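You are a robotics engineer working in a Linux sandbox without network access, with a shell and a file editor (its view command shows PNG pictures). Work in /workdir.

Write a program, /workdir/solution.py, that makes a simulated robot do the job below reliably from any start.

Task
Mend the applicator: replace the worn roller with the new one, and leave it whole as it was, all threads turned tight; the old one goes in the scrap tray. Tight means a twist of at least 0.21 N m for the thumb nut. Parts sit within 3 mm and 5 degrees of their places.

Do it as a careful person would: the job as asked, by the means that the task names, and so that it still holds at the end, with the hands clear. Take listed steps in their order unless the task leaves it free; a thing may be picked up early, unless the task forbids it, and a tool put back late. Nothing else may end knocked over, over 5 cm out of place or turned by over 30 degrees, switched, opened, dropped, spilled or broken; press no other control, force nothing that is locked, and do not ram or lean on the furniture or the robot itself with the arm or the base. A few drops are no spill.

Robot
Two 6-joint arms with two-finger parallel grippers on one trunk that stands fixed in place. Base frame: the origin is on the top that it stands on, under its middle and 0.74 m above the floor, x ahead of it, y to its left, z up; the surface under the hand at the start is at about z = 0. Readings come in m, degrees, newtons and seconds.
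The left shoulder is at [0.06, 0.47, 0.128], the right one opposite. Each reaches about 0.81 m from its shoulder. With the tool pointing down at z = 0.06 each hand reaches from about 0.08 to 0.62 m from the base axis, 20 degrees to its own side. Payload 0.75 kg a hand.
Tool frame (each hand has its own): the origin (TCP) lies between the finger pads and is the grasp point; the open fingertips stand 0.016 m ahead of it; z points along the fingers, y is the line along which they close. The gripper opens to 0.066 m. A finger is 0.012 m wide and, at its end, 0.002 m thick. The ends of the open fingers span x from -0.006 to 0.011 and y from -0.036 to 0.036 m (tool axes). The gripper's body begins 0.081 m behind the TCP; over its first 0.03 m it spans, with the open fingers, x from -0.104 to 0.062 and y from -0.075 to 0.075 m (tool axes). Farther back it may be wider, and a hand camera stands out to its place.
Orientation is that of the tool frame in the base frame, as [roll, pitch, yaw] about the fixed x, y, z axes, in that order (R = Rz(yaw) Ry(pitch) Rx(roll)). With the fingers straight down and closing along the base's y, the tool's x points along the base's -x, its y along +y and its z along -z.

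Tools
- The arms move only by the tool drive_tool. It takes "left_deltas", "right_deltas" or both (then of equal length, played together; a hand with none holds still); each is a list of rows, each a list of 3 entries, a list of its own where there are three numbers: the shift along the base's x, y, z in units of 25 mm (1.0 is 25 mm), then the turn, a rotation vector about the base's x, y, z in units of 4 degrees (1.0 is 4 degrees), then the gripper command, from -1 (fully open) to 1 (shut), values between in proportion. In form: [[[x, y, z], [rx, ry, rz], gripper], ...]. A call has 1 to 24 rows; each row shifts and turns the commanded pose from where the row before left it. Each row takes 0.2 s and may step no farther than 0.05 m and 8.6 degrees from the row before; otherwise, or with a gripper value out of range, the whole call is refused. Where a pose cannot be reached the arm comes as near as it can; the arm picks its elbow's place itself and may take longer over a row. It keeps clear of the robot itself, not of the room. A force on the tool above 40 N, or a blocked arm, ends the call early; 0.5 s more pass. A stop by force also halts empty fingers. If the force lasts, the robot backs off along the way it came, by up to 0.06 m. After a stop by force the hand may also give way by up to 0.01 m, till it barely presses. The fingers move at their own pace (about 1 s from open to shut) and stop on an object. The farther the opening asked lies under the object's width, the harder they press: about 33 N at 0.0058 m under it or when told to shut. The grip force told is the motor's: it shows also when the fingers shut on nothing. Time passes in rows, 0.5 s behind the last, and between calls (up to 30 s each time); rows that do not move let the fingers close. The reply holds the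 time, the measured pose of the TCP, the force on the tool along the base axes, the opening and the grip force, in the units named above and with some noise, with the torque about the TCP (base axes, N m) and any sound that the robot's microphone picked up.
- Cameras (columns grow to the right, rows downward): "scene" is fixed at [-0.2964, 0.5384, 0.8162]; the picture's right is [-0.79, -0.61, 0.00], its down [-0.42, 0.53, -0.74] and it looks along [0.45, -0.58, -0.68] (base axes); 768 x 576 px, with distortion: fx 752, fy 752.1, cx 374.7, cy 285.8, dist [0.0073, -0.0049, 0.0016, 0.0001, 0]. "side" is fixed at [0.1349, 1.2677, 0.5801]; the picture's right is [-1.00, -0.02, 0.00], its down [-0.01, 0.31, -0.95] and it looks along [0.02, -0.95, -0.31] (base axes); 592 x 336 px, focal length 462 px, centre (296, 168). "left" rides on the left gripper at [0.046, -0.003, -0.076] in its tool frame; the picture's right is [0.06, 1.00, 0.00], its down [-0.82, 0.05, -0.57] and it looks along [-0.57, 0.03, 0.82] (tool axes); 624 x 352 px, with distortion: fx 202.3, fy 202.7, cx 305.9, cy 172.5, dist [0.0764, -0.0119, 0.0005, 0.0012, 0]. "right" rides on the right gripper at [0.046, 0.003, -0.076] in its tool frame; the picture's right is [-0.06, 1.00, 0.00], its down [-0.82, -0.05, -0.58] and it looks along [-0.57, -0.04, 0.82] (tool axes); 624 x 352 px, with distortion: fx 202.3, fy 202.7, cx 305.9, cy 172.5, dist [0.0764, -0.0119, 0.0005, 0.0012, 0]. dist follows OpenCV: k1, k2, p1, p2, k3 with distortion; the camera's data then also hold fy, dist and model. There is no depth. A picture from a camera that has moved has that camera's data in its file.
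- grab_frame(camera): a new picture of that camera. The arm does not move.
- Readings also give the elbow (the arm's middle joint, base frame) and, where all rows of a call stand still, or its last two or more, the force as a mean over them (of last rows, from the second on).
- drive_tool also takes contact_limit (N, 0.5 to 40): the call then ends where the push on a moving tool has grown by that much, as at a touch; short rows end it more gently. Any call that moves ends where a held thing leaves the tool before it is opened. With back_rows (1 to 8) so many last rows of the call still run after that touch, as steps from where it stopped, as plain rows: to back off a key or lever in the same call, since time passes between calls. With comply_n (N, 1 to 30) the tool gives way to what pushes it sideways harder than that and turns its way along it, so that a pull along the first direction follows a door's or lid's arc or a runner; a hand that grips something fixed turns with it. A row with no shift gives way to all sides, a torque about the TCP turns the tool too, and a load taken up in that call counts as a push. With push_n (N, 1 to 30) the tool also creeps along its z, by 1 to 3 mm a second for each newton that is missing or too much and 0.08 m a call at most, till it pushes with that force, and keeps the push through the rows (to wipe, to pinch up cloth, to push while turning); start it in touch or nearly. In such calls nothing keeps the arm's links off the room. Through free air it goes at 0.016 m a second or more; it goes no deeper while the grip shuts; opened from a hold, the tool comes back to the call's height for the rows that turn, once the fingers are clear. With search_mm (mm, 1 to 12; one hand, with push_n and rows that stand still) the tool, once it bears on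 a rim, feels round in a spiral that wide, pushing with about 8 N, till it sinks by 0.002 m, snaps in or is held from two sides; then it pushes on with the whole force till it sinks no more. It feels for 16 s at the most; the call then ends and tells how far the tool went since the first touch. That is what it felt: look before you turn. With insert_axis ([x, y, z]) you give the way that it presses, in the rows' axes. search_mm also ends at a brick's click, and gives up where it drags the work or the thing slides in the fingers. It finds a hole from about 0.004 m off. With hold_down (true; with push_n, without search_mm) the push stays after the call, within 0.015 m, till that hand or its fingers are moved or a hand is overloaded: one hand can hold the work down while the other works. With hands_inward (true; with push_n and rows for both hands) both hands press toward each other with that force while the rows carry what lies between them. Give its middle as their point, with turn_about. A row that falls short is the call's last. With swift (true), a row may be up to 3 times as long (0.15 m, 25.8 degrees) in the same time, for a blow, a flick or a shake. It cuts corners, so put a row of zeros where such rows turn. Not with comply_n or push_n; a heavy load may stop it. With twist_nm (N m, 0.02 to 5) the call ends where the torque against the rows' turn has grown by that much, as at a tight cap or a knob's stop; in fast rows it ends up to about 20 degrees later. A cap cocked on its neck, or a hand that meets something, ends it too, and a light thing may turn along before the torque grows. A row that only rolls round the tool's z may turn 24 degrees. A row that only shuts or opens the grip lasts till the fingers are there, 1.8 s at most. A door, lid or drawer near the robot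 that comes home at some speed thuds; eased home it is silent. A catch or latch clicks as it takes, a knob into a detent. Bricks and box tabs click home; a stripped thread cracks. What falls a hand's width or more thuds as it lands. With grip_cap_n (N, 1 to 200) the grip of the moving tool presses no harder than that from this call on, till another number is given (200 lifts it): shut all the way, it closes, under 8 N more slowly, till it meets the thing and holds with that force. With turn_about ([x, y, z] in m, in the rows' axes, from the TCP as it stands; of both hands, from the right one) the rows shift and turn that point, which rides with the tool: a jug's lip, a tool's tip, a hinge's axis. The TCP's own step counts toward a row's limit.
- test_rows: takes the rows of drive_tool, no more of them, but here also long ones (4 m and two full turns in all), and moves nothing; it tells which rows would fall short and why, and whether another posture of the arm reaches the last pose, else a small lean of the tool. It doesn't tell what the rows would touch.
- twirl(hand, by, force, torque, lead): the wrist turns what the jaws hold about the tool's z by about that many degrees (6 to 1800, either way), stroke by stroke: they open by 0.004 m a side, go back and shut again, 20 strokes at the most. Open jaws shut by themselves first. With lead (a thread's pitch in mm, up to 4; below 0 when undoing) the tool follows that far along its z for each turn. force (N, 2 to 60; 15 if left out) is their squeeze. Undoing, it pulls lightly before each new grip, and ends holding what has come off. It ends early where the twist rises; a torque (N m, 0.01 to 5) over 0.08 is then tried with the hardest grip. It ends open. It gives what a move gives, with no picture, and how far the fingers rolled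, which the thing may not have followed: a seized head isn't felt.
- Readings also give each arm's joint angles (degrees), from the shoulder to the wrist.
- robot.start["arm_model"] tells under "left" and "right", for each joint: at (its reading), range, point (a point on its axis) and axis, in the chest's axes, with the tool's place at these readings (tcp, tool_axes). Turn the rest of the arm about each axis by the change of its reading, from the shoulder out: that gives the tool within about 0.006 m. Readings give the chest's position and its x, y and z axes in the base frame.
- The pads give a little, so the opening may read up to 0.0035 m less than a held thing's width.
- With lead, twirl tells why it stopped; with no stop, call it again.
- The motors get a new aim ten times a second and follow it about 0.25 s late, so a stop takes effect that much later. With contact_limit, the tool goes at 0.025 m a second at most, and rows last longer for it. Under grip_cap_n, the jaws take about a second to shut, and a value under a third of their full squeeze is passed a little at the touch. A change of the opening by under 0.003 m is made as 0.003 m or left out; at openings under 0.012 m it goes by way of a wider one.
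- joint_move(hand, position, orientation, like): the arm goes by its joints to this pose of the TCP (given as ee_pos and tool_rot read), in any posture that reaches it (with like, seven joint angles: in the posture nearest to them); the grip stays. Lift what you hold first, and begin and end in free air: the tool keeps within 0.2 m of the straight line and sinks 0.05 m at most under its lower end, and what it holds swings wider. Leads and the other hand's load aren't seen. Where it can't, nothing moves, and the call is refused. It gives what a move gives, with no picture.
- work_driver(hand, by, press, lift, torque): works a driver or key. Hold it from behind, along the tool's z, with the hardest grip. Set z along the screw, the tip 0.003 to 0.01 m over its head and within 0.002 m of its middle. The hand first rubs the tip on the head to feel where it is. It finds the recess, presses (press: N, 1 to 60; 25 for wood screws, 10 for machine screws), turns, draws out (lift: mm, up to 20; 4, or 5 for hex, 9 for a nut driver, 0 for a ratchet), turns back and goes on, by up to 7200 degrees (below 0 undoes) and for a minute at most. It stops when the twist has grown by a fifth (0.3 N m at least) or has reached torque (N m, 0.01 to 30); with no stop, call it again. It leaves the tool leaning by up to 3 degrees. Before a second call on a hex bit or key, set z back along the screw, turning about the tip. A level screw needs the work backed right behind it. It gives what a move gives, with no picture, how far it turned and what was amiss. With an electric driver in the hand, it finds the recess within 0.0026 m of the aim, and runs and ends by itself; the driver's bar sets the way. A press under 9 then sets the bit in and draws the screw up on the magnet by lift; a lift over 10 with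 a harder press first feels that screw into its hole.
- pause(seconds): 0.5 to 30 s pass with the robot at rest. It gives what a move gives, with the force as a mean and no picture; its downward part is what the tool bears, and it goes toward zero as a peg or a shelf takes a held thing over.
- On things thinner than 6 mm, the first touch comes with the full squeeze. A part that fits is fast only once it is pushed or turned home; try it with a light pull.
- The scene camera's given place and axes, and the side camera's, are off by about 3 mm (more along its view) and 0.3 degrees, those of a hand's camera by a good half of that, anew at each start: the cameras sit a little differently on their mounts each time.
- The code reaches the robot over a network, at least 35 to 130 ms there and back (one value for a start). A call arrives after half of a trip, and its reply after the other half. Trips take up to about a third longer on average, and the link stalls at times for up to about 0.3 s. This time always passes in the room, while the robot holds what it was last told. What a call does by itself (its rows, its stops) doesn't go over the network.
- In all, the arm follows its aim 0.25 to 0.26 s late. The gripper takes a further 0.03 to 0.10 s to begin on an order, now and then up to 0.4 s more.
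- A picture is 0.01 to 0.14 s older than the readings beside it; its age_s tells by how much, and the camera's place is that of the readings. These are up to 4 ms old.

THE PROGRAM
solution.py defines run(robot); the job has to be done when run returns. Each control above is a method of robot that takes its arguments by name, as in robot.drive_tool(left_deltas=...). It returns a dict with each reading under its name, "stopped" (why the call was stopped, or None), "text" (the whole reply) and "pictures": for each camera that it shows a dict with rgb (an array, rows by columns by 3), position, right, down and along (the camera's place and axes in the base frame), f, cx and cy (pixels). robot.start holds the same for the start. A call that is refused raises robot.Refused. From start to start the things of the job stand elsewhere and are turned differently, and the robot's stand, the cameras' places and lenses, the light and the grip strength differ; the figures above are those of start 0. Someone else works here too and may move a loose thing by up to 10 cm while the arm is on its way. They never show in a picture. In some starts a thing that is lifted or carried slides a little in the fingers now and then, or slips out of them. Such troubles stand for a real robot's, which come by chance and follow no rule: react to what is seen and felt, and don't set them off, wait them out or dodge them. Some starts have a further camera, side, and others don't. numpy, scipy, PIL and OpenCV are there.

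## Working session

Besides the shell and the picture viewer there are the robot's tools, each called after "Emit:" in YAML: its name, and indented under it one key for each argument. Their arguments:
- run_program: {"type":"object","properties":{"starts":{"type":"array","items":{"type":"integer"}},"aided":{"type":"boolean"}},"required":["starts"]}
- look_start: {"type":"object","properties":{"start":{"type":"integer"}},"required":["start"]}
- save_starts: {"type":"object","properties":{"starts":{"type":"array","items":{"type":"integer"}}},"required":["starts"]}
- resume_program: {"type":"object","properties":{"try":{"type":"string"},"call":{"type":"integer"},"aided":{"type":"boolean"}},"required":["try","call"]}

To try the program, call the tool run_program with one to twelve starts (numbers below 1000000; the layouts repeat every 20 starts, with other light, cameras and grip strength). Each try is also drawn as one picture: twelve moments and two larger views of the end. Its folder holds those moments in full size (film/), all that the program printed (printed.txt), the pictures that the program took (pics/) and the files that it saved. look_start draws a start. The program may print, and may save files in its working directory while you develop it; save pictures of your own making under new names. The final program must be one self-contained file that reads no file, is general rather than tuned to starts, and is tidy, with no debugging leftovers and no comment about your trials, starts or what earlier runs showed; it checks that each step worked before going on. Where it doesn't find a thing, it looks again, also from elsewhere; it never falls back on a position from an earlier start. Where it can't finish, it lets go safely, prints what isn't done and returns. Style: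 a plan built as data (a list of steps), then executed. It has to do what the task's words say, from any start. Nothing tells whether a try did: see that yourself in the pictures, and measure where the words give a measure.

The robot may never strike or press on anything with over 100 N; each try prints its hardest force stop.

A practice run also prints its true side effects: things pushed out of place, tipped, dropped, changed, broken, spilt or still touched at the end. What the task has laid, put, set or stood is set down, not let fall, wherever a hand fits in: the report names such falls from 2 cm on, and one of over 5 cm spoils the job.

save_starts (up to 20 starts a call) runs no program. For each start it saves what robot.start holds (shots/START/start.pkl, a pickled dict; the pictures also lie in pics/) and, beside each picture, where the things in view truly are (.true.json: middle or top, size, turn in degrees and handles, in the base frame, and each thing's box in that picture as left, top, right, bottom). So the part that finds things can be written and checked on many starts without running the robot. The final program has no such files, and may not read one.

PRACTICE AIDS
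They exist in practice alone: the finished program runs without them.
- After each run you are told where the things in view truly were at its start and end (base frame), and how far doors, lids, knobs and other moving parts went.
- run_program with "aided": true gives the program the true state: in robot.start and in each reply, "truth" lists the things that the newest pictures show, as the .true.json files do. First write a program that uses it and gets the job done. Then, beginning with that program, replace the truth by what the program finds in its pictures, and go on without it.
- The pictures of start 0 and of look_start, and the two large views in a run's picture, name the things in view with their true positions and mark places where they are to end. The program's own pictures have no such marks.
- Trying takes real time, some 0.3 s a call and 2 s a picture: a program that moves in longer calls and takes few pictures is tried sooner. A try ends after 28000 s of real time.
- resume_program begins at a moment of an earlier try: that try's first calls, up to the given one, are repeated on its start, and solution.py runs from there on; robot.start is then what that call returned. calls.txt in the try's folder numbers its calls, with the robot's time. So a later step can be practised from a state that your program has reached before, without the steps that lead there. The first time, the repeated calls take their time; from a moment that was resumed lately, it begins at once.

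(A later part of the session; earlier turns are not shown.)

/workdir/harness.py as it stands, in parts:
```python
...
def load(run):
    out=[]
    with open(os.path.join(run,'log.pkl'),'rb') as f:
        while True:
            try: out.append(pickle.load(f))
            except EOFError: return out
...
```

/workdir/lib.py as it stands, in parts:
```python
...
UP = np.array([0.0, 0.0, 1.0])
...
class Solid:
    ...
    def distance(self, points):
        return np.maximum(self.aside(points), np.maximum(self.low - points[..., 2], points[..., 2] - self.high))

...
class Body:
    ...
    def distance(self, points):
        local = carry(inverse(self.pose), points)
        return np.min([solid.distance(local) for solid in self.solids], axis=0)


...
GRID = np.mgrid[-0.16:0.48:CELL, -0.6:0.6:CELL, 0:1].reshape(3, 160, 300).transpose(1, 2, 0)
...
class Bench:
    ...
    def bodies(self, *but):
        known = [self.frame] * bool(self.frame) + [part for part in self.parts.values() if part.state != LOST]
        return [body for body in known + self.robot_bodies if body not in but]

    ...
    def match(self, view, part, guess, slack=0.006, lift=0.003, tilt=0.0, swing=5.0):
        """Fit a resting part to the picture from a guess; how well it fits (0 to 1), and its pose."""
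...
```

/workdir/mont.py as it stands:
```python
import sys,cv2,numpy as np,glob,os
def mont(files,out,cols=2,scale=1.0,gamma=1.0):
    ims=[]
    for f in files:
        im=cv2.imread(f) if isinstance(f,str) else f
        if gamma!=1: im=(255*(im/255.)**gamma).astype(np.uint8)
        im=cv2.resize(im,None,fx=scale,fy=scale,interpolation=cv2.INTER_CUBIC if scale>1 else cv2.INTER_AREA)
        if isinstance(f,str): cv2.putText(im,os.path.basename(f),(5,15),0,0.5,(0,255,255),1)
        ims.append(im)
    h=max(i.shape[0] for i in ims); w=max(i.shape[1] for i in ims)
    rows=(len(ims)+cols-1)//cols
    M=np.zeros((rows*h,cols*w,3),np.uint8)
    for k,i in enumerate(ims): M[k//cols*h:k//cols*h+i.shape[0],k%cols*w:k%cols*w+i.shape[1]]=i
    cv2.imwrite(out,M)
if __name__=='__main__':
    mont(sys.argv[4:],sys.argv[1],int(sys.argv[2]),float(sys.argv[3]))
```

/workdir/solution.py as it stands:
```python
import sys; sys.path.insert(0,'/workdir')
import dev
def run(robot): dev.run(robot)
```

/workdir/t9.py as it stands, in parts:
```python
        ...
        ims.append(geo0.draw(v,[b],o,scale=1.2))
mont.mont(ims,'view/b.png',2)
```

Emit:
run_program:
  starts: [0,1,2,3,4,5,6,7,8,9,10,15]
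  aided: true

```text
start 0: the program ran to its end; ended at 447 s after 347 calls; force stops 0; side effects: none; picture: runs/011_start0/film.png
truly, at the start (base frame, m): side plate middle [0.18, -0.15, 0.083], turned -90.0 degrees; roller middle [0.18, -0.09, 0.047], turned -90.0 degrees; brass guide middle [0.18, -0.15, 0.047], turned -90.0 degrees; roller middle [0.332, 0.112, 0.028], turned 179.0 degrees; thumb nut middle [0.18, -0.035, 0.097], turned -90.0 degrees; thumb nut middle [0.18, -0.265, 0.097], turned -90.0 degrees; worn roller middle [0.18, -0.21, 0.047], turned -90.0 degrees; scrap tray top [0.2, 0.215, 0.004], turned -90.0 degrees; taped stock carton middle [0.53, 0.36, 0.05], turned -92.0 degrees; leaflet middle [0.507, -0.101, 0.133], turned -82.0 degrees; scrap tray middle [0.2, 0.215, 0.018], turned -90.0 degrees
truly, at the end (base frame, m): side plate middle [0.181, -0.149, 0.083], turned -90.0 degrees; roller middle [0.18, -0.09, 0.047], turned -90.0 degrees; brass guide middle [0.18, -0.15, 0.047], turned -90.0 degrees; roller middle [0.18, -0.21, 0.047], turned 103.0 degrees; thumb nut middle [0.366, -0.344, 0.01], turned -145.0 degrees; thumb nut middle [0.347, -0.359, 0.014], turned 132.0 degrees; worn roller middle [0.2, 0.214, 0.032], turned -30.0 degrees; scrap tray top [0.2, 0.214, 0.004], turned -90.0 degrees; scrap tray middle [0.2, 0.214, 0.018], turned -90.0 degrees; taped stock carton middle [0.53, 0.36, 0.05], turned -92.0 degrees; leaflet middle [0.507, -0.101, 0.133], turned -82.0 degrees
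[50 92] !! stopped in row 3 (right hand): the held thing left the tool; the commanded pose is now the measured one []
[50 94] T: unscrew the first thumb nut and lay it aside: the first nut slipped out of the fingers
[329 426] T: screw the first thumb nut on tight: the first nut is not where it was
[333 434] T: screw the first thumb nut on tight: no hand can get at the first nut
[336 436] T: screw the first thumb nut on tight: no hand can get at the first nut
[339 439] T: screw the first thumb nut on tight: no hand can get at the first nut
[343 442] T: screw the first thumb nut on tight: no hand can get at the first nut
[346 445] T: screw the first thumb nut on tight: no hand can get at the first nut
[346 445] T: screw the first thumb nut on tight: no hand can get at the first nut
[346 445] T: screw the first thumb nut on tight: no hand can get at the first nut
[346 445] GAVE UP

start 1: the program ran to its end; ended at 321 s after 189 calls; force stops 0; side effects: none; picture: runs/011_start1/film.png
truly, at the start (base frame, m): side plate middle [0.18, -0.15, 0.083], turned -90.0 degrees; roller middle [0.18, -0.09, 0.047], turned -90.0 degrees; brass guide middle [0.18, -0.15, 0.047], turned -90.0 degrees; roller middle [0.069, -0.233, 0.028], turned 70.0 degrees; thumb nut middle [0.18, -0.035, 0.097], turned -90.0 degrees; thumb nut middle [0.18, -0.265, 0.097], turned -90.0 degrees; worn roller middle [0.18, -0.21, 0.047], turned -90.0 degrees; scrap tray top [0.24, 0.128, 0.004], turned 109.0 degrees; taped stock carton middle [0.53, 0.36, 0.05], turned -92.0 degrees; leaflet middle [0.482, -0.044, 0.133], turned -96.0 degrees; scrap tray middle [0.24, 0.128, 0.018], turned 109.0 degrees
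truly, at the end (base frame, m): side plate middle [0.037, -0.148, 0.005], turned -120.0 degrees; roller middle [0.18, -0.09, 0.047], turned -90.0 degrees; brass guide middle [0.18, -0.15, 0.047], turned -90.0 degrees; roller middle [0.069, -0.233, 0.028], turned 70.0 degrees; thumb nut middle [0.265, -0.351, 0.009], turned -128.0 degrees; thumb nut middle [0.166, -0.353, 0.009], turned -115.0 degrees; worn roller middle [0.155, 0.056, 0.028], turned -120.0 degrees; scrap tray top [0.24, 0.128, 0.004], turned 109.0 degrees; taped stock carton middle [0.53, 0.36, 0.05], turned -92.0 degrees; leaflet middle [0.482, -0.044, 0.133], turned -96.0 degrees; scrap tray middle [0.24, 0.128, 0.018], turned 109.0 degrees; taped stock carton middle [0.53, -0.66, 0.065], turned -88.0 degrees
[169 261] T: put the worn roller in the scrap tray: the right hand fell short
[175 273] T: put the worn roller in the scrap tray: the left hand fell short
[177 280] T: put the worn roller in the scrap tray: the left hand fell short
[179 286] T: put the worn roller in the scrap tray: the left hand fell short
[181 293] T: put the worn roller in the scrap tray: the left hand fell short
[183 300] T: put the worn roller in the scrap tray: the left hand fell short
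[185 306] T: put the worn roller in the scrap tray: the left hand fell short
[187 313] T: put the worn roller in the scrap tray: the left hand fell short
[187 313] GAVE UP

start 2: the program ran to its end; ended at 626 s after 438 calls; force stops 0; side effects: none; picture: runs/011_start2/film.png
truly, at the start (base frame, m): side plate middle [0.18, -0.15, 0.083], turned -90.0 degrees; roller middle [0.18, -0.09, 0.047], turned -90.0 degrees; brass guide middle [0.18, -0.15, 0.047], turned -90.0 degrees; roller middle [0.247, 0.054, 0.028], turned 32.0 degrees; thumb nut middle [0.18, -0.035, 0.097], turned -90.0 degrees; thumb nut middle [0.18, -0.265, 0.097], turned -90.0 degrees; worn roller middle [0.18, -0.21, 0.047], turned -90.0 degrees; scrap tray top [0.2, 0.215, 0.004], turned -90.0 degrees; leaflet middle [0.496, -0.083, 0.133], turned -95.0 degrees; scrap tray middle [0.2, 0.215, 0.018], turned -90.0 degrees; taped stock carton middle [0.53, -0.66, 0.065], turned -88.0 degrees
truly, at the end (base frame, m): side plate middle [0.179, -0.151, 0.083], turned -90.0 degrees; roller middle [0.18, -0.09, 0.047], turned -90.0 degrees; brass guide middle [0.18, -0.15, 0.047], turned -90.0 degrees; roller middle [0.179, -0.21, 0.047], turned 17.0 degrees; thumb nut middle [0.18, -0.035, 0.097], turned 41.0 degrees; thumb nut middle [0.18, -0.265, 0.097], turned 28.0 degrees; worn roller middle [0.199, 0.213, 0.032], turned 136.0 degrees; scrap tray top [0.2, 0.215, 0.004], turned -90.0 degrees; scrap tray middle [0.2, 0.215, 0.018], turned -90.0 degrees; taped stock carton middle [0.53, 0.36, 0.05], turned -92.0 degrees; leaflet middle [0.496, -0.083, 0.133], turned -95.0 degrees
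[438 625] DONE cpu 44

start 3: the program ran to its end; ended at 612 s after 443 calls; force stops 0; side effects: none; picture: runs/011_start3/film.png
truly, at the start (base frame, m): side plate middle [0.18, -0.15, 0.083], turned -90.0 degrees; roller middle [0.18, -0.09, 0.047], turned -90.0 degrees; brass guide middle [0.18, -0.15, 0.047], turned -90.0 degrees; roller middle [0.072, -0.067, 0.028], turned -106.0 degrees; thumb nut middle [0.18, -0.035, 0.097], turned -90.0 degrees; thumb nut middle [0.18, -0.265, 0.097], turned -90.0 degrees; worn roller middle [0.18, -0.21, 0.047], turned -90.0 degrees; scrap tray top [0.193, 0.175, 0.004], turned 100.0 degrees; leaflet middle [0.542, -0.207, 0.133], turned -86.0 degrees; scrap tray middle [0.193, 0.175, 0.018], turned 100.0 degrees; taped stock carton middle [0.53, -0.66, 0.065], turned -88.0 degrees
truly, at the end (base frame, m): side plate middle [0.18, -0.149, 0.083], turned -90.0 degrees; roller middle [0.18, -0.09, 0.047], turned -90.0 degrees; brass guide middle [0.18, -0.15, 0.047], turned -90.0 degrees; roller middle [0.18, -0.21, 0.047], turned -1.0 degrees; thumb nut middle [0.18, -0.035, 0.097], turned -73.0 degrees; thumb nut middle [0.18, -0.265, 0.097], turned 43.0 degrees; worn roller middle [0.191, 0.175, 0.032], turned -94.0 degrees; scrap tray top [0.193, 0.175, 0.004], turned 100.0 degrees; scrap tray middle [0.193, 0.175, 0.018], turned 100.0 degrees; taped stock carton middle [0.53, 0.36, 0.05], turned -92.0 degrees; leaflet middle [0.542, -0.207, 0.133], turned -86.0 degrees
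[443 612] DONE cpu 43

start 4: the program ran to its end; ended at 624 s after 458 calls; force stops 0; side effects: none; picture: runs/011_start4/film.png
truly, at the start (base frame, m): side plate middle [0.18, -0.15, 0.083], turned -90.0 degrees; roller middle [0.18, -0.09, 0.047], turned -90.0 degrees; brass guide middle [0.18, -0.15, 0.047], turned -90.0 degrees; roller middle [0.086, 0.009, 0.028], turned -77.0 degrees; thumb nut middle [0.18, -0.035, 0.097], turned -90.0 degrees; thumb nut middle [0.18, -0.265, 0.097], turned -90.0 degrees; worn roller middle [0.18, -0.21, 0.047], turned -90.0 degrees; scrap tray top [0.187, 0.175, 0.004], turned -80.0 degrees; leaflet middle [0.531, -0.267, 0.133], turned -85.0 degrees; taped stock carton middle [0.53, 0.36, 0.05], turned -92.0 degrees; scrap tray middle [0.187, 0.175, 0.018], turned -80.0 degrees
truly, at the end (base frame, m): side plate middle [0.181, -0.15, 0.083], turned -90.0 degrees; roller middle [0.18, -0.09, 0.047], turned -90.0 degrees; brass guide middle [0.18, -0.15, 0.047], turned -90.0 degrees; roller middle [0.18, -0.209, 0.047], turned 53.0 degrees; thumb nut middle [0.18, -0.035, 0.097], turned -69.0 degrees; thumb nut middle [0.18, -0.265, 0.097], turned 50.0 degrees; worn roller middle [0.185, 0.176, 0.032], turned 119.0 degrees; scrap tray top [0.187, 0.175, 0.004], turned -80.0 degrees; scrap tray middle [0.187, 0.175, 0.018], turned -80.0 degrees; leaflet middle [0.531, -0.267, 0.133], turned -85.0 degrees; taped stock carton middle [0.53, 0.36, 0.05], turned -92.0 degrees; white sock roll middle [-0.06, -0.61, 0.031], turned -79.0 degrees
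[189 280] T: put the worn roller in the scrap tray: the worn roller is not where it was
[233 330] !! stopped in row 7 (right hand): the held thing left the tool; the commanded pose is now the measured one []
[233 332] T: slide the new roller onto the free pin: the new roller slipped out of the fingers
[283 379] !! stopped in row 2 (right hand): the held thing left the tool; the commanded pose is now the measured one []
[283 380] T: put the side plate back: the side plate slipped out of the fingers
[458 624] DONE cpu 56

start 5: the program ran to its end; ended at 262 s after 190 calls; force stops 0; side effects: none; picture: runs/011_start5/film.png
truly, at the start (base frame, m): side plate middle [0.18, -0.15, 0.083], turned -90.0 degrees; roller middle [0.18, -0.09, 0.047], turned -90.0 degrees; brass guide middle [0.18, -0.15, 0.047], turned -90.0 degrees; roller middle [0.078, -0.25, 0.028], turned -67.0 degrees; thumb nut middle [0.18, -0.035, 0.097], turned -90.0 degrees; thumb nut middle [0.18, -0.265, 0.097], turned -90.0 degrees; worn roller middle [0.18, -0.21, 0.047], turned -90.0 degrees; scrap tray top [0.2, 0.215, 0.004], turned -90.0 degrees; leaflet middle [0.477, -0.075, 0.133], turned -83.0 degrees; scrap tray middle [0.2, 0.215, 0.018], turned -90.0 degrees
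truly, at the end (base frame, m): 
[134 214] T: unscrew the second thumb nut and lay it aside: the second nut came to rest too high
[139 218] T: unscrew the second thumb nut and lay it aside: the right hand fell short
[140 219] T: unscrew the second thumb nut and lay it aside: the right hand fell short
[141 220] T: unscrew the second thumb nut and lay it aside: the right hand fell short
[142 221] T: unscrew the second thumb nut and lay it aside: the right hand fell short
[143 222] T: unscrew the second thumb nut and lay it aside: the right hand fell short
[144 223] T: unscrew the second thumb nut and lay it aside: the right hand fell short
[145 224] T: unscrew the second thumb nut and lay it aside: the right hand fell short
[145 224] GAVE UP

start 6: the program ran to its end; ended at 345 s after 239 calls; force stops 0; side effects: none; picture: runs/011_start6/film.png
truly, at the start (base frame, m): side plate middle [0.18, -0.15, 0.083], turned -90.0 degrees; roller middle [0.18, -0.09, 0.047], turned -90.0 degrees; brass guide middle [0.18, -0.15, 0.047], turned -90.0 degrees; roller middle [0.083, -0.213, 0.028], turned 70.0 degrees; thumb nut middle [0.18, -0.035, 0.097], turned -90.0 degrees; thumb nut middle [0.18, -0.265, 0.097], turned -90.0 degrees; worn roller middle [0.18, -0.21, 0.047], turned -90.0 degrees; scrap tray top [0.2, 0.215, 0.004], turned -90.0 degrees; taped stock carton middle [0.53, 0.36, 0.05], turned -92.0 degrees; leaflet middle [0.53, -0.178, 0.133], turned -77.0 degrees; scrap tray middle [0.2, 0.215, 0.018], turned -90.0 degrees
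truly, at the end (base frame, m): side plate middle [0.203, 0.095, 0.005], turned 0.0 degrees; roller middle [0.18, -0.09, 0.047], turned -90.0 degrees; brass guide middle [0.18, -0.15, 0.047], turned -90.0 degrees; roller middle [0.083, -0.213, 0.028], turned 70.0 degrees; thumb nut middle [0.371, -0.217, 0.009], turned -143.0 degrees; thumb nut middle [0.373, -0.278, 0.009], turned -171.0 degrees; worn roller middle [-0.088, 0.156, 0.021], turned -70.0 degrees; scrap tray top [0.2, 0.215, 0.004], turned -90.0 degrees; scrap tray middle [0.2, 0.215, 0.018], turned -90.0 degrees; taped stock carton middle [0.53, 0.36, 0.05], turned -92.0 degrees; leaflet middle [0.53, -0.178, 0.133], turned -77.0 degrees
[198 294] T: put the worn roller in the scrap tray: the worn roller came to rest too high
[204 300] T: put the worn roller in the scrap tray: the right hand fell short
[214 307] !! None ['heard: thud']
[215 309] T: put the worn roller in the scrap tray: the right hand fell short
[219 313] T: put the worn roller in the scrap tray: the right hand fell short
[225 318] T: put the worn roller in the scrap tray: the right hand fell short
[228 320] T: put the worn roller in the scrap tray: the right hand fell short
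[234 331] T: put the worn roller in the scrap tray: the right hand fell short
[238 341] T: put the worn roller in the scrap tray: the right hand fell short
[238 341] GAVE UP

start 7: the program ran to its end; ended at 716 s after 547 calls; force stops 1, the hardest at 40 N; side effects: none; picture: runs/011_start7/film.png
truly, at the start (base frame, m): side plate middle [0.18, -0.15, 0.083], turned -90.0 degrees; roller middle [0.18, -0.09, 0.047], turned -90.0 degrees; brass guide middle [0.18, -0.15, 0.047], turned -90.0 degrees; roller middle [0.16, 0.072, 0.028], turned -175.0 degrees; thumb nut middle [0.18, -0.035, 0.097], turned -90.0 degrees; thumb nut middle [0.18, -0.265, 0.097], turned -90.0 degrees; worn roller middle [0.18, -0.21, 0.047], turned -90.0 degrees; scrap tray top [0.2, 0.215, 0.004], turned -90.0 degrees; leaflet middle [0.448, -0.041, 0.133], turned -89.0 degrees; scrap tray middle [0.2, 0.215, 0.018], turned -90.0 degrees; taped stock carton middle [0.53, -0.66, 0.065], turned -88.0 degrees
truly, at the end (base frame, m): side plate middle [0.181, -0.15, 0.083], turned -90.0 degrees; roller middle [0.18, -0.09, 0.047], turned -90.0 degrees; brass guide middle [0.18, -0.15, 0.047], turned -90.0 degrees; roller middle [0.179, -0.21, 0.047], turned -161.0 degrees; thumb nut middle [0.18, -0.265, 0.097], turned 59.0 degrees; thumb nut middle [0.18, -0.035, 0.097], turned 38.0 degrees; worn roller middle [0.201, 0.214, 0.032], turned -135.0 degrees; scrap tray top [0.201, 0.214, 0.004], turned -90.0 degrees; scrap tray middle [0.201, 0.214, 0.018], turned -90.0 degrees; taped stock carton middle [0.53, 0.36, 0.05], turned -92.0 degrees; leaflet middle [0.448, -0.041, 0.133], turned -89.0 degrees; taped stock carton middle [0.53, -0.66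, 0.065], turned -88.0 degrees
[356 435] T: screw the first thumb nut on tight: the fingers met something on their way to the first nut
[378 458] T: screw the first thumb nut on tight: the thread of the first nut does not take
[415 500] !! stopped in row 1 (right hand): the force on the tool passed its limit at 40 N (the readings are from after the stop);
[415 502] T: screw the first thumb nut on tight: the right hand was stopped in row 1 (right hand): the force on the tool passed it
[474 598] T: screw the second thumb nut on tight: the second nut is not where it was
[547 716] DONE cpu 56

start 8: the program ran to its end; ended at 628 s after 426 calls; force stops 1, the hardest at 40 N; side effects: none; picture: runs/011_start8/film.png
truly, at the start (base frame, m): side plate middle [0.18, -0.15, 0.083], turned -90.0 degrees; roller middle [0.18, -0.09, 0.047], turned -90.0 degrees; brass guide middle [0.18, -0.15, 0.047], turned -90.0 degrees; roller middle [0.096, 0.014, 0.028], turned 87.0 degrees; thumb nut middle [0.18, -0.035, 0.097], turned -90.0 degrees; thumb nut middle [0.18, -0.265, 0.097], turned -90.0 degrees; worn roller middle [0.18, -0.21, 0.047], turned -90.0 degrees; scrap tray top [0.2, 0.215, 0.004], turned -90.0 degrees; leaflet middle [0.49, -0.171, 0.133], turned -84.0 degrees; scrap tray middle [0.2, 0.215, 0.018], turned -90.0 degrees
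truly, at the end (base frame, m): side plate middle [0.179, -0.15, 0.083], turned -90.0 degrees; roller middle [0.18, -0.09, 0.047], turned -90.0 degrees; brass guide middle [0.18, -0.15, 0.047], turned -90.0 degrees; roller middle [0.18, -0.21, 0.047], turned 133.0 degrees; thumb nut middle [0.18, -0.035, 0.097], turned 14.0 degrees; thumb nut middle [0.18, -0.265, 0.097], turned -90.0 degrees; worn roller middle [0.2, 0.215, 0.032], turned -30.0 degrees; scrap tray top [0.2, 0.215, 0.004], turned -90.0 degrees; scrap tray middle [0.2, 0.215, 0.018], turned -90.0 degrees; taped stock carton middle [0.53, 0.36, 0.05], turned -92.0 degrees; leaflet middle [0.49, -0.171, 0.133], turned -84.0 degrees
[396 584] !! stopped in row 12 (right hand): the force on the tool passed its limit at 40 N (the readings are from after the stop)
[396 587] T: screw the second thumb nut on tight: the right hand was stopped in row 12 (right hand): the force on the tool passed 
[426 628] DONE cpu 38

start 9: the program ran to its end; ended at 386 s after 240 calls; force stops 0; side effects: none; picture: runs/011_start9/film.png
truly, at the start (base frame, m): side plate middle [0.18, -0.15, 0.083], turned -90.0 degrees; roller middle [0.18, -0.09, 0.047], turned -90.0 degrees; brass guide middle [0.18, -0.15, 0.047], turned -90.0 degrees; roller middle [0.265, 0.058, 0.028], turned 141.0 degrees; thumb nut middle [0.18, -0.035, 0.097], turned -90.0 degrees; thumb nut middle [0.18, -0.265, 0.097], turned -90.0 degrees; worn roller middle [0.18, -0.21, 0.047], turned -90.0 degrees; scrap tray top [0.182, 0.184, 0.004], turned 12.0 degrees; scrap tray middle [0.182, 0.184, 0.018], turned 12.0 degrees; leaflet middle [0.485, -0.157, 0.133], turned -74.0 degrees; taped stock carton middle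 [0.53, -0.66, 0.065], turned -88.0 degrees
truly, at the end (base frame, m): side plate middle [0.012, -0.195, 0.005], turned -120.0 degrees; roller middle [0.18, -0.09, 0.047], turned -90.0 degrees; brass guide middle [0.18, -0.15, 0.047], turned -90.0 degrees; roller middle [0.265, 0.058, 0.028], turned 141.0 degrees; thumb nut middle [0.084, -0.242, 0.009], turned -108.0 degrees; thumb nut middle [0.085, -0.315, 0.009], turned -83.0 degrees; worn roller middle [0.295, 0.164, 0.021], turned -83.0 degrees; scrap tray top [0.177, 0.175, 0.004], turned 7.0 degrees; scrap tray middle [0.177, 0.175, 0.018], turned 7.0 degrees; leaflet middle [0.485, -0.157, 0.133], turned -74.0 degrees; taped stock carton middle [0.53, 0.36, 0.05], turned -92.0 degrees; taped stock carton middle [0.53, -0.66, 0.065], turned -88.0 degrees
[184 258] T: put the worn roller in the scrap tray: the right hand fell short
[204 285] T: put the worn roller in the scrap tray: the left hand fell short
[206 296] T: put the worn roller in the scrap tray: the left hand fell short
[208 307] T: put the worn roller in the scrap tray: the left hand fell short
[210 318] T: put the worn roller in the scrap tray: the left hand fell short
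[212 328] T: put the worn roller in the scrap tray: the left hand fell short
[214 339] T: put the worn roller in the scrap tray: the left hand fell short
[216 350] T: put the worn roller in the scrap tray: the left hand fell short
[216 350] GAVE UP

start 10: the program ran to its end; ended at 632 s after 445 calls; force stops 0; side effects: none; picture: runs/011_start10/film.png
truly, at the start (base frame, m): side plate middle [0.13, -0.15, 0.083], turned -90.0 degrees; roller middle [0.13, -0.09, 0.047], turned -90.0 degrees; brass guide middle [0.13, -0.15, 0.047], turned -90.0 degrees; roller middle [0.138, 0.098, 0.028], turned -102.0 degrees; thumb nut middle [0.13, -0.035, 0.097], turned -90.0 degrees; thumb nut middle [0.13, -0.265, 0.097], turned -90.0 degrees; worn roller middle [0.13, -0.21, 0.047], turned -90.0 degrees; scrap tray top [0.15, 0.215, 0.004], turned -90.0 degrees; leaflet middle [0.477, -0.107, 0.133], turned -81.0 degrees; scrap tray middle [0.15, 0.215, 0.018], turned -90.0 degrees; taped stock carton middle [0.48, -0.66, 0.065], turned -88.0 degrees; taped stock carton middle [0.48, 0.36, 0.05], turned -92.0 degrees
truly, at the end (base frame, m): side plate middle [0.13, -0.151, 0.083], turned -90.0 degrees; roller middle [0.13, -0.09, 0.047], turned -90.0 degrees; brass guide middle [0.13, -0.15, 0.047], turned -90.0 degrees; roller middle [0.13, -0.21, 0.047], turned -117.0 degrees; thumb nut middle [0.13, -0.035, 0.097], turned 166.0 degrees; thumb nut middle [0.13, -0.265, 0.097], turned 74.0 degrees; worn roller middle [0.149, 0.215, 0.032], turned -61.0 degrees; scrap tray top [0.15, 0.215, 0.004], turned -90.0 degrees; scrap tray middle [0.15, 0.215, 0.018], turned -90.0 degrees; taped stock carton middle [0.48, 0.36,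 0.05], turned -92.0 degrees; leaflet middle [0.477, -0.107, 0.133], turned -81.0 degrees; taped stock carton middle [0.48, -0.66, 0.065], turned -88.0 degrees
[445 632] DONE cpu 45

start 15: the program ran to its end; ended at 350 s after 206 calls; force stops 0; side effects: none; picture: runs/011_start15/film.png
truly, at the start (base frame, m): side plate middle [0.13, -0.15, 0.083], turned -90.0 degrees; roller middle [0.13, -0.09, 0.047], turned -90.0 degrees; brass guide middle [0.13, -0.15, 0.047], turned -90.0 degrees; roller middle [0.067, 0.078, 0.028], turned -110.0 degrees; thumb nut middle [0.13, -0.035, 0.097], turned -90.0 degrees; thumb nut middle [0.13, -0.265, 0.097], turned -90.0 degrees; worn roller middle [0.13, -0.21, 0.047], turned -90.0 degrees; scrap tray top [0.15, 0.215, 0.004], turned -90.0 degrees; taped stock carton middle [0.48, 0.36, 0.05], turned -92.0 degrees; leaflet middle [0.448, -0.144, 0.133], turned -76.0 degrees; taped stock carton middle [0.48, -0.66, 0.065], turned -88.0 degrees; scrap tray middle [0.15, 0.215, 0.018], turned -90.0 degrees
truly, at the end (base frame, m): side plate middle [-0.032, -0.166, 0.005], turned -61.0 degrees; roller middle [0.13, -0.09, 0.047], turned -90.0 degrees; brass guide middle [0.13, -0.15, 0.047], turned -90.0 degrees; roller middle [0.067, 0.078, 0.028], turned -110.0 degrees; thumb nut middle [0.265, -0.373, 0.009], turned -177.0 degrees; thumb nut middle [0.217, -0.421, 0.009], turned -177.0 degrees; worn roller middle [0.149, 0.097, 0.028], turned -90.0 degrees; scrap tray top [0.15, 0.215, 0.004], turned -90.0 degrees; leaflet middle [0.448, -0.144, 0.133], turned -76.0 degrees; taped stock carton middle [0.48, 0.36, 0.05], turned -92.0 degrees; taped stock carton middle [0.48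, -0.66, 0.065], turned -88.0 degrees; scrap tray middle [0.15, 0.215, 0.018], turned -90.0 degrees
[190 284] T: put the worn roller in the scrap tray: the left hand fell short
[192 292] T: put the worn roller in the scrap tray: the left hand fell short
[194 300] T: put the worn roller in the scrap tray: the left hand fell short
[196 309] T: put the worn roller in the scrap tray: the left hand fell short
[198 317] T: put the worn roller in the scrap tray: the left hand fell short
[200 325] T: put the worn roller in the scrap tray: the left hand fell short
[202 333] T: put the worn roller in the scrap tray: the left hand fell short
[204 341] T: put the worn roller in the scrap tray: the left hand fell short
[204 341] GAVE UP
```

```bash
cd /workdir; cat > lg.sh <<'EOF'
#!/bin/bash
# lg.sh run from to : log lines of those calls
awk -v a=$2 -v b=$3 '{n=substr($1,2)+0} n>=a && n<=b' /workdir/runs/$1/log.txt | sed -e 's/  */ /g' -e 's/\[ /[/g' -e 's/ \]/]/g' | cut -c1-${4:-200}
EOF
chmod +x lg.sh; echo S1; ./lg.sh 011_start1 160 178; echo S5;  ./lg.sh 011_start5 118 141; echo S15; ./lg.sh 011_start15 180 192
```

```text
S1
[160 253] travel miss [-0.2 2.2 2.9 0.7 -0.4 0.4] r tool [152.5 46. 115.4] yaw 30 lean 0.8 q6 48 lag [-0.2 2.2 2.9] w 0.0412 F [0.9 1.2 0.8] T 0.0
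[161 253] sight r True 205 0.90 jump [0.4 0.9 -0. 0. -0.1 -0.1]
[161 253] load True 139 0.97 ag 0.80 foot [-0.5 -0.1 43.5] axis [0.5 0.] d [-0.8 -0.1 0.2 0. -0.5 -0.] | bel-true [0. 0.2 -1.2] tilt 0.5/0 yaw -120.0
[161 253] bare True [152. 48. 0.] -30
[165 257] creep True 3 miss [-0.4 1.1 3.7 0.3 -0.1 0.1] r tool [152.3 47.2 44.8] yaw 30 lean 0.7 q6 48 lag [-2.2 2.9 6.1] w 0.0412 F [0.2 2.8 1.1] T 0.01
[167 259] creep False 2 miss [0.5 -0.7 -5.6 0.1 0. -0.1] r tool [151.3 48.8 42.1] yaw 30 lean 0.5 q6 48 lag [-1.3 2.1 2.8] w 0.0412 F [0.1 0.3 7.9] T 0.03
[169 261] T: put the worn roller in the scrap tray: the right hand fell short
[169 261] recover
[172 264] creep True 3 miss [-0.2 -1.1 -1.3 -0.2 -0. -0.] r tool [150.1 44.8 99.2] yaw 30 lean 3.0 q6 48 lag [1.1 3.9 22.8] w 0.064 F [-1.4 -1.1 -3.5] T 0.0
[173 268] travel miss [-0.2 -1.7 2.9 0.3 -0.1 0.5] r tool [250.1 -360.3 247.1] yaw -0 lean 0.3 q6 31 lag [-0.2 -1.7 2.9] w 0.064 F [3.2 1.5 1.9] T -0.03
[175 273] T: put the worn roller in the scrap tray: the left hand fell short
[175 273] recover
[177 280] T: put the worn roller in the scrap tray: the left hand fell short
[177 280] recover
S5
[120 194] pull True 3 r tool [186.2 -36.6 128.4] yaw -119 lean 1.8 q6 -165 lag [1.8 1.4 16.5] w 0.0277 F [0.9 0.9 -4.3] T -0.04
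[120 194] take second nut foot [0.6 -0. 23.8] axis [-1.4 0.] r tool [186.2 -36.6 128.4] yaw -119 lean 1.8 q6 -165 lag [1.8 1.4 16.5] w 0.0277 F [0.9 0.9 -4.3] T -0.04
[122 204] travel miss [0.6 -0.1 -4.2 0.1 -0.3 -0.3] r tool [199.5 -407.9 103.] yaw -59 lean 1.3 q6 89 lag [0.5 -0.1 -4.2] w 0.0277 F [-0.7 0.7 1.4] T -0.01
[123 204] sight r False 39 1.00 jump [0. 0. 0. 0. 0. 0.]
[123 204] load True 58 0.92 ag 0.97 foot [-0.7 -0.1 21.7] axis [-0.1 0.] d [-1.2 -0.1 -2.2 0. -1.2 0.] | bel-true [-1.5 -1.9 1.4] tilt 1.2/3 yaw 102.0
[123 204] bare True [200. -408. 0.] 60
[134 214] creep False 10 miss [2.2 -0.6 -31.1 0.3 -0.2 -0.4] r tool [197.6 -406.6 57.7] yaw -59 lean 0.4 q6 88 lag [16. -7.2 -111.1] w 0.0277 F [0.3 -0.3 1.5] T -0.03
[134 214] T: unscrew the second thumb nut and lay it aside: the second nut came to rest too high
[134 214] recover
[138 217] creep True 4 miss [-0.3 0.4 -1. -0.1 -0.4 -0.1] r tool [198.1 -407. 88.8] yaw -59 lean 0.6 q6 87 lag [18.1 -5.8 -107.1] w 0.0277 F [0.2 0.4 -3.5] T 0.01
[139 218] T: unscrew the second thumb nut and lay it aside: the right hand fell short
[139 218] recover
[140 219] T: unscrew the second thumb nut and lay it aside: the right hand fell short
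[140 219] recover
[141 220] T: unscrew the second thumb nut and lay it aside: the right hand fell short
[141 220] recover
S15
[180 267] creep True 2 miss [1.1 0.5 0.6 1.1 -0.2 -0.] r tool [151.2 96.9 48.3] yaw 60 lean 2.2 q6 22 lag [2.9 5.4 8.3] w 0.0412 F [-2.4 -10.4 -1.4] T -0.01
[184 270] creep False 4 miss [-1.1 -2.5 -7.6 -1.4 0.2 -0.] r tool [153.1 97.9 44.6] yaw 60 lean 0.4 q6 21 lag [-0.6 -2. -0.1] w 0.0412 F [1.8 15.1 9.6] T 0.01
[187 270] sight r False 42 0.58 jump [0. 0. 0. 0. 0. 0.]
[187 270] confirm worn roller True 119 0.82 ag 0.83 at [152.7 98.4 -0.5] d [-0.4 -0.1 -0.5 -0.1 -0.1 -0.] | bel-true [-1. 1.7 -0.5] tilt 0.1/0 yaw -90.0
[188 279] travel miss [-0.8 -0.1 1.9 0.3 -0.6 0.3] r tool [250.7 -361.8 248.2] yaw -0 lean 0.7 q6 31 lag [-0.9 -0.1 1.9] w 0.0642 F [2.9 2.9 1.9] T -0.05
[190 284] T: put the worn roller in the scrap tray: the left hand fell short
[190 284] recover
[192 292] T: put the worn roller in the scrap tray: the left hand fell short
[192 292] recover
```

```bash
cd /workdir && cat > sh.py <<'EOF'
import sys,dev,numpy as np,re
L=dev.log('runs/'+sys.argv[1])
for n in range(int(sys.argv[2]),int(sys.argv[3])+1):
    name,kw,r=L[n]
    if isinstance(r,str): print(n,name,'REFUSED',r); continue
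    side='left' if 'left_deltas' in kw or kw.get('hand')=='left' else 'right'
    if name=='grab_frame': print(n,'pic',kw['camera']); continue
    rows=kw.get(side+'_deltas',[])
    d=(np.sum([x[0] for x in rows],0)*25).round(1) if rows else ''; t=(np.sum([x[1] for x in rows],0)*4).round(1) if rows else ''
    ex=' | '.join(l for l in r['text'].split('\n') if not re.match(r'(left_|right_|chest|clock)',l))
    print(n,side[0],len(rows),d,t,{k:v for k,v in kw.items() if 'deltas' not in k} or '','->',(np.array(r[side+'_ee_pos'])*1e3).round(1),r[side+'_tool_rot'],'q',np.delete(r[side+'_joint angles'],2).round(0),'F',r[side+'_force'],'w',r[side+'_width'],ex[:int(sys.argv[4]) if len(sys.argv)>4 else 150])
EOF
python3 sh.py 011_start1 168 169; python3 sh.py 011_start1 174 177 400;  python3 sh.py 011_start15 189 190 400; python3 sh.py 011_start5 124 127 300;  python3 sh.py 011_start9 183 184 300; python3 sh.py 011_start9 203 204 300
```

```text
168 r 1 [0. 0. 0.] [0. 0. 0.]  -> [158.3  55.6  37.9] [-178.4, 0.0, -147.9] q [80. 43. 61. -1. 78. 48.] F [-0.6, -2.4, 0.6] w 0.064 right joints allow a turn about the tool's z of: [120.0, -220.0]
169 r 3 [ 1.1 -2.1 48.3] [-0.8  0.1 -0.8]  -> [157.4  50.7  65.8] [-176.5, -1.7, -148.3] q [80. 42. 56. -1. 85. 48.] F [-0.2, 1.3, -2.7] w 0.064 right joints allow a turn about the tool's z of: [120.0, -220.0]
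174 l 24 [ -80.5 -257.3  -85.9] [  0.9   1.3 172.6]  -> [197.5 197.5 188.4] [179.1, 0.7, -67.5] q [ 63.  -9. 108.   1.  82. 175.] F [-0.5, 3.8, -1.3] w 0.0659 left hand out of reach, approached as far as the arm can: row 17 (row 17: joint 6 at its end (1 is at the shoulder); short by 0.011 m and 8.0 degrees) | left joints allow a turn about the tool's z of: [350.0, 0.0]
175 l 7 [-17.9 -55.8 -67.1] [ 0.3  0.2 37.5]  -> [197.7 197.1 188.2] [179.1, 0.7, -67.5] q [ 63.  -9. 108.   1.  82. 175.] F [-2.6, 3.5, -2.0] w 0.0659 left hand out of reach, approached as far as the arm can: row 1 (row 1: joint 6 at its end (1 is at the shoulder); short by 0.012 m and 7.0 degrees) | left joints allow a turn about the tool's z of: [350.0, 0.0]
176 l 24 [-0. -0. 49.] [ 0.3 -0.  -0. ]  -> [197.7 194.8 235.9] [178.7, 0.8, -67.4] q [ 63.  -9.  99.   1.  91. 175.] F [-0.6, 2.9, -1.1] w 0.0659 left joints allow a turn about the tool's z of: [350.0, 0.0]
177 l 2 [  0.   0. -49.] [0. 0. 0.]  -> [199.4 192.  192. ] [179.0, -0.2, -67.3] q [ 63.  -9. 107.   1.  82. 175.] F [0.1, -0.5, 1.2] w 0.0659 left joints allow a turn about the tool's z of: [350.0, 0.0]
189 l 24 [ -69.4 -189.5  -75.5] [  0.3   1.4 172.7]  -> [203.6 237.7 192.9] [179.5, 0.2, -62.9] q [ 58. -16. 113.   0.  82. 175.] F [-1.2, 2.9, -0.9] w 0.066 left hand out of reach, approached as far as the arm can: row 17 (row 17: joint 6 at its end (1 is at the shoulder); short by 0.004 m and 3.0 degrees) | left joints allow a turn about the tool's z of: [350.0, 0.0]
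190 l 11 [-28.1 -73.9 -77.9] [ 0.2  0.6 67.6]  -> [203.9 236.9 192.8] [179.5, 0.0, -62.6] q [ 58. -16. 113.   0.  82. 175.] F [-1.3, 2.7, 0.0] w 0.066 left hand out of reach, approached as far as the arm can: row 1 (row 1: joint 6 at its end (1 is at the shoulder); short by 0.01 m and 7.0 degrees) | left joints allow a turn about the tool's z of: [350.0, 0.0]
124 r 4 [ -0.5   0.8 -52.3] [1.1 0.7 0.1]  -> [ 194.3 -402.8   60.7] [-179.9, 0.7, 120.1] q [ 27. -32. 153.  -1.  59.  88.] F [0.1, 0.8, 3.0] w 0.0277 right hand out of reach, approached as far as the arm can: row 4 (row 4: the arm would meet the robot's body; short by 0.01 m and 0.0 degrees) | right joints allow a turn about the tool's z of: [10.0, 0.0]
125 r 1 [  1.3  -0.6 -10. ] [ 0.1 -0.  -0.2]  -> [ 194.6 -402.6   59.1] [-179.9, 0.6, 120.1] q [ 27. -31. 153.  -1.  59.  88.] F [0.1, -0.5, 1.6] w 0.0277 right hand out of reach, approached as far as the arm can: row 1 (row 1: the arm would meet the robot's body; short by 0.009 m and 0.0 degrees) | right joints allow a turn about the tool's z of: [10.0, 0.0]
126 r 1 [  1.1  -0.8 -10. ] [ 0.  -0.  -0.2]  -> [ 194.5 -402.6   58.8] [-179.8, 0.6, 120.1] q [ 27. -31. 153.  -1.  59.  88.] F [-0.2, -0.1, 2.0] w 0.0277 right hand out of reach, approached as far as the arm can: row 1 (row 1: the arm would meet the robot's body; short by 0.01 m and 0.0 degrees) | right joints allow a turn about the tool's z of: [10.0, 0.0]
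127 r 1 [  1.2  -0.8 -10. ] [ 0.1 -0.  -0.2]  -> [ 194.4 -402.7   58.7] [-179.8, 0.6, 120.1] q [ 27. -31. 153.  -1.  59.  88.] F [-0.6, -0.2, 2.6] w 0.0277 right hand out of reach, approached as far as the arm can: row 1 (row 1: the arm would meet the robot's body; short by 0.012 m and 0.0 degrees) | right joints allow a turn about the tool's z of: [10.0, 0.0]
183 r 1 [0. 0. 0.] [0. 0. 0.]  -> [85.  63.8 49.6] [174.6, -1.1, -133.6] q [86. 39. 65.  5. 73. 38.] F [0.4, 3.2, 1.7] w 0.064 right joints allow a turn about the tool's z of: [130.0, -210.0]
184 r 3 [-3.9 -2.5 48.2] [-0.7  0.1  1.6]  -> [84.3 59.6 77.7] [176.1, -3.1, -132.8] q [86. 39. 61.  5. 81. 38.] F [0.2, 1.0, -2.9] w 0.064 right joints allow a turn about the tool's z of: [130.0, -210.0]
203 l 24 [ 38.3  69.2 108.9] [  0.7  18.  124.5]  -> [124.5 109.9 167.3] [179.3, -25.2, -84.9] q [ 78. -12. 119.   5.  48. 170.] F [-0.4, 2.7, -2.3] w 0.041 left hand out of reach, approached as far as the arm can: row 19 (row 19: joint 6 at its end (1 is at the shoulder); short by 0.002 m and 6.0 degrees) | left joints allow a turn about the tool's z of: [350.0, 0.0]
204 l 21 [ 46.   66.4 -53.1] [  3.1   2.7 140.8]  -> [126.5 110.2 167.3] [179.1, -25.2, -84.4] q [ 78. -12. 119.   5.  48. 170.] F [-0.2, 1.8, -1.9] w 0.041 left hand out of reach, approached as far as the arm can: row 1 (row 1: joint 6 at its end (1 is at the shoulder); short by 0.004 m and 7.0 degrees) | left joints allow a turn about the tool's z of: [350.0, 0.0]
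```

```bash
cd /workdir && ls runs/009*; cat runs/009*/solution.py | head -50; head -c 2500 runs/009*/printed.txt
```

```text
calls.txt
film
film.png
log.pkl
pics
printed.txt
solution.py
import sys; sys.path.insert(0,'/workdir')
import harness, exp4
def run(robot): exp4.run(harness.Proxy(robot))
{'stopped': None, 'text': 'every row is in reach', 'every row is in reach': '', 'pictures': {}}
right (0.072, -0.067) lean 0 yaw -62 every row is in reach
right (0.072, -0.067) lean 0 yaw -32 every row is in reach
right (0.072, -0.067) lean 0 yaw -2 every row is in reach
right (0.072, -0.067) lean 0 yaw 28 every row is in reach
right (0.072, -0.067) lean 0 yaw 58 every row is in reach
right (0.072, -0.067) lean 0 yaw 88 every row is in reach
right (0.072, -0.067) lean 0 yaw 118 every row is in reach
right (0.072, -0.067) lean 0 yaw 148 right hand would fall short: row 4 (row 4: the arm would meet the robot's body; short by 0.051 m and 0.0 degrees; no clear posture reaches the last pose from here; it does with the tool turned by [-3.0, 15.0, 0.0] degrees about the base axes)
right (0.072, -0.067) lean 0 yaw 178 every row is in reach
right (0.072, -0.067) lean 0 yaw 208 every row is in reach
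right (0.072, -0.067) lean 0 yaw 238 every row is in reach
right (0.072, -0.067) lean 15 yaw -62 every row is in reach
right (0.072, -0.067) lean 15 yaw -32 every row is in reach
right (0.072, -0.067) lean 15 yaw -2 every row is in reach
right (0.072, -0.067) lean 15 yaw 28 every row is in reach
right (0.072, -0.067) lean 15 yaw 58 every row is in reach
right (0.072, -0.067) lean 15 yaw 88 every row is in reach
right (0.072, -0.067) lean 15 yaw 118 every row is in reach
right (0.072, -0.067) lean 15 yaw 148 every row is in reach
right (0.072, -0.067) lean 15 yaw 178 every row is in reach
right (0.072, -0.067) lean 15 yaw 208 every row is in reach
right (0.072, -0.067) lean 15 yaw 238 right hand would fall short: row 2 (row 2: joint 6 at its end (1 is at the shoulder); short by 0.001 m and 5.0 degrees; another posture of the arm reaches the last pose)
right (0.086, 0.009) lean 0 yaw -63 right hand would fall short: row 4 (row 4: the arm would meet the robot's body; short by 0.011 m and 0.0 degrees; no clear posture reaches the last pose from here; it does with the tool turned by [-14.0, 27.0, 0.0] degrees about the base axes)
right (0.086, 0.009) lean 0 yaw -33 every row is in reach
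right (0.086, 0.009) lean 0 yaw -3 every row is in reach
right (0.086, 0.009) lean 0 yaw 27 every row is in reach
right (0.086, 0.009) lean 0 yaw 57 every row is in reach
right (0.086, 0.009) lean 0 yaw 87 right hand would fall short: row 4 (row 4: the arm would meet the robot's body; short by 0.011 m and 0.0 degrees; no clear posture reaches the last pose from here; it does with the tool turn
```

```bash
cd /workdir && echo S6; ./lg.sh 011_start6 184 215 190; python3 sh.py 011_start6 188 190 200; echo S9; ./lg.sh 011_start9 184 203 190
```

```text
S6
[185 284] travel miss [-0.7 0.1 1. -4.3 -0.5 -0.3] r tool [-3.3 96.1 116.5] yaw 91 lean 4.1 q6 6 lag [-0.7 0.2 1.] w 0.041 F [-0.1 1.6 2.1] T -0.01
[186 284] sight r False 0 0.00 jump [0. 0. 0. 0. 0. 0.]
[186 284] load True 141 0.97 ag 0.81 foot [0. -0.2 43.5] axis [1.3 0.2] d [-0.1 -0.2 1. 0.2 -1.1 -0.] | bel-true [0.4 -1.2 0.] tilt 5.4/5 yaw -64.0
[186 284] bare True [-4. 96. 0.] 30
[198 294] creep False 11 miss [-0.8 1.6 -43.1 0.3 0.2 -0.3] r tool [-3.4 95.6 91.5] yaw 91 lean 1.6 q6 6 lag [-7. 18.2 -133.] w 0.041 F [0.9 -8. -2.3] T -0.03
[198 294] T: put the worn roller in the scrap tray: the worn roller came to rest too high
[198 294] recover
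[203 298] creep True 5 miss [0.1 1.1 0.7 -0.1 0. 0.] r tool [-3.5 94.5 120.9] yaw 91 lean 1.5 q6 6 lag [-7.1 22. -129.3] w 0.041 F [0.5 -1.9 -0.3] T -0.01
[204 300] T: put the worn roller in the scrap tray: the right hand fell short
[204 300] recover
[213 307] creep False 9 miss [-0.1 5.1 15.3 0. -0.1 -0.] r tool [-3.1 87.1 136.1] yaw 91 lean 2.0 q6 6 lag [-2.4 27. 90.8] w 0.041 F [0.1 4.3 -3.1] T 0.04
[214 307] !! None ['heard: thud']
[215 309] T: put the worn roller in the scrap tray: the right hand fell short
[215 309] recover
188 r 1 [ -0.8   1.8 -10. ] [ 0.1  0.1 -0.1]  -> [-1.3 95.8 90.2] [-179.0, -2.1, -89.3] q [96. 54. 29. -1. 99.  6.] F [1.1, -11.6, -2.8] w 0.041 right hand out of reach, approached as far as the arm can: row 1 (row 1: the arm would meet the robot's body; short by 0.01 m and 0.0 degrees) | right joints allow a turn about the tool's z of: [170.0
189 r 1 [ -0.6   1.7 -10. ] [ 0.1  0.1 -0.1]  -> [-1.3 95.8 90.2] [-179.0, -2.1, -89.3] q [96. 54. 29. -1. 99.  6.] F [1.4, -12.5, -3.1] w 0.041 right hand out of reach, approached as far as the arm can: row 1 (row 1: the arm would meet the robot's body; short by 0.01 m and 0.0 degrees) | right joints allow a turn about the tool's z of: [170.0
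190 r 1 [ -0.6   1.7 -10. ] [ 0.1  0.1 -0.1]  -> [-1.3 95.9 90.2] [-179.0, -2.0, -89.3] q [96. 54. 29. -1. 99.  6.] F [0.5, -10.3, -1.7] w 0.041 right hand out of reach, approached as far as the arm can: row 1 (row 1: the arm would meet the robot's body; short by 0.01 m and 0.0 degrees) | right joints allow a turn about the tool's z of: [170.0
S9
[184 258] T: put the worn roller in the scrap tray: the right hand fell short
[184 258] recover
[188 261] creep True 4 miss [-0.3 -0.7 -0.8 0.1 -0. 0.1] r tool [92.4 57.2 98.1] yaw 45 lean 3.0 q6 38 lag [0.3 1. 25.] w 0.064 F [0.6 0.4 -3.6] T -0.01
[190 267] travel miss [1.8 -2.1 5.3 0.5 -0.6 -0.7] r tool [248.2 -359.7 244.7] yaw 1 lean 0.8 q6 25 lag [1.8 -2.1 5.4] w 0.064 F [1.5 1. 0.1] T 0.0
[191 271] travel miss [0.9 -1.7 0.9 -0.5 -0. 0.3] l tool [90.6 61.7 96.1] yaw 14 lean 0.5 q6 100 lag [0.9 -1.7 0.9] w 0.0659 F [-0.3 -0.3 1.8] T 0.03
[192 271] sight l True 114 0.79 jump [-1.3 -1.4 -2.3 0.9 -0.1 7.]
[192 271] confirm worn roller True 122 0.87 ag 0.84 at [94.1 58.3 -0.5] d [2.7 -1.7 -0.5 0.8 0.2 -0.] | bel-true [1.6 -1.6 -0.5] tilt 0.8/0 yaw -105.0
[197 275] creep True 4 miss [-0.1 0.6 -0.4 0. 0. 0.] l tool [94.4 57.1 43.9] yaw 15 lean 0.8 q6 92 lag [2. -0.3 2.] w 0.0659 F [0.2 -0.1 2.9] T 0.01
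[198 275] sight l True 74 0.76 jump [-1. 1.2 0.5 -0.1 -0.2 0.3]
[198 275] confirm worn roller True 168 0.87 ag 0.83 at [93.1 58.5 0.2] d [-1.1 0.1 0.6 0.1 -0.1 0.] | bel-true [0.5 -1.5 0.1] tilt 0.9/0 yaw -105.0
[198 275] creep True 0 miss [-0.3 -0.5 -0.3 0.2 0.1 -0.3] l tool [93.4 58.3 44.4] yaw 15 lean 0.7 q6 92 lag [2. -0.3 2.] w 0.0659 F [0.2 -0.1 2.9] T 0.01
[199 278] take worn roller foot [1.1 0. 43.1] axis [-0.1 -0.] l tool [93.9 58.8 43.2] yaw 15 lean 0.8 q6 92 lag [1.5 -0.8 3.2] w 0.041 F [0.8 -3.6 8.4] T -0.03
[202 280] creep True 3 miss [0.2 -0.9 0.2 -1.2 -0.2 0.] l tool [93.8 58.8 51.] yaw 15 lean 1.9 q6 92 lag [1.6 -5.8 13.7] w 0.041 F [-0.6 1.4 -2.5] T 0.05
```

```bash
cd /workdir && ls runs/011_start6/pics | head -12 | tr '\n' ' '; cat > t10.py <<'EOF'
from lib import *
import pickle, mont, sys
ims=[]
for run,ck in [a.split(':') for a in sys.argv[1:]]:
    job,i,n,_=pickle.load(open(f'runs/{run}/ck{ck}.pkl','rb')); b=job.bench
    im=np.zeros(b.bare.shape+(3,),np.uint8); im[b.elbow_room>0]=(90,60,60); im[b.bare]=(200,200,200)
    for x in b.bodies(): im[x.distance(GRID+0.003*UP)<0]=(0,120,255) if hasattr(x,'name') else (0,160,0)
    im=cv2.resize(im[::-1,::-1],None,fx=2,fy=2,interpolation=cv2.INTER_NEAREST); cv2.putText(im,run+' '+ck,(5,15),0,.5,(0,255,255)); ims.append(im)
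mont.mont(ims,'view/b.png',3)
EOF
python3 t10.py 011_start6:1 011_start6:3 011_start6:4 011_start5:1 011_start5:2 011_start5:3 011_start9:1 011_start9:4 011_start2:8 2>&1 | tail -1;  python3 t10.py 011_start6:1 011_start6:3 011_start6:4 011_start5:1 011_start5:2 011_start2:3 011_start9:1 011_start9:4 011_start2:8; python3 mont.py view/c.png 2 1 runs/011_start6/pics/003_scene.png runs/011_start5/pics/003_scene.png
```

```text
000_left.json 000_left.png 000_right.json 000_right.png 000_scene.json 000_scene.png 000_side.json 000_side.png 003_scene.json 003_scene.png 006_right.json 006_right.png FileNotFoundError: [Errno 2] No such file or directory: 'runs/011_start5/ck3.pkl'
```

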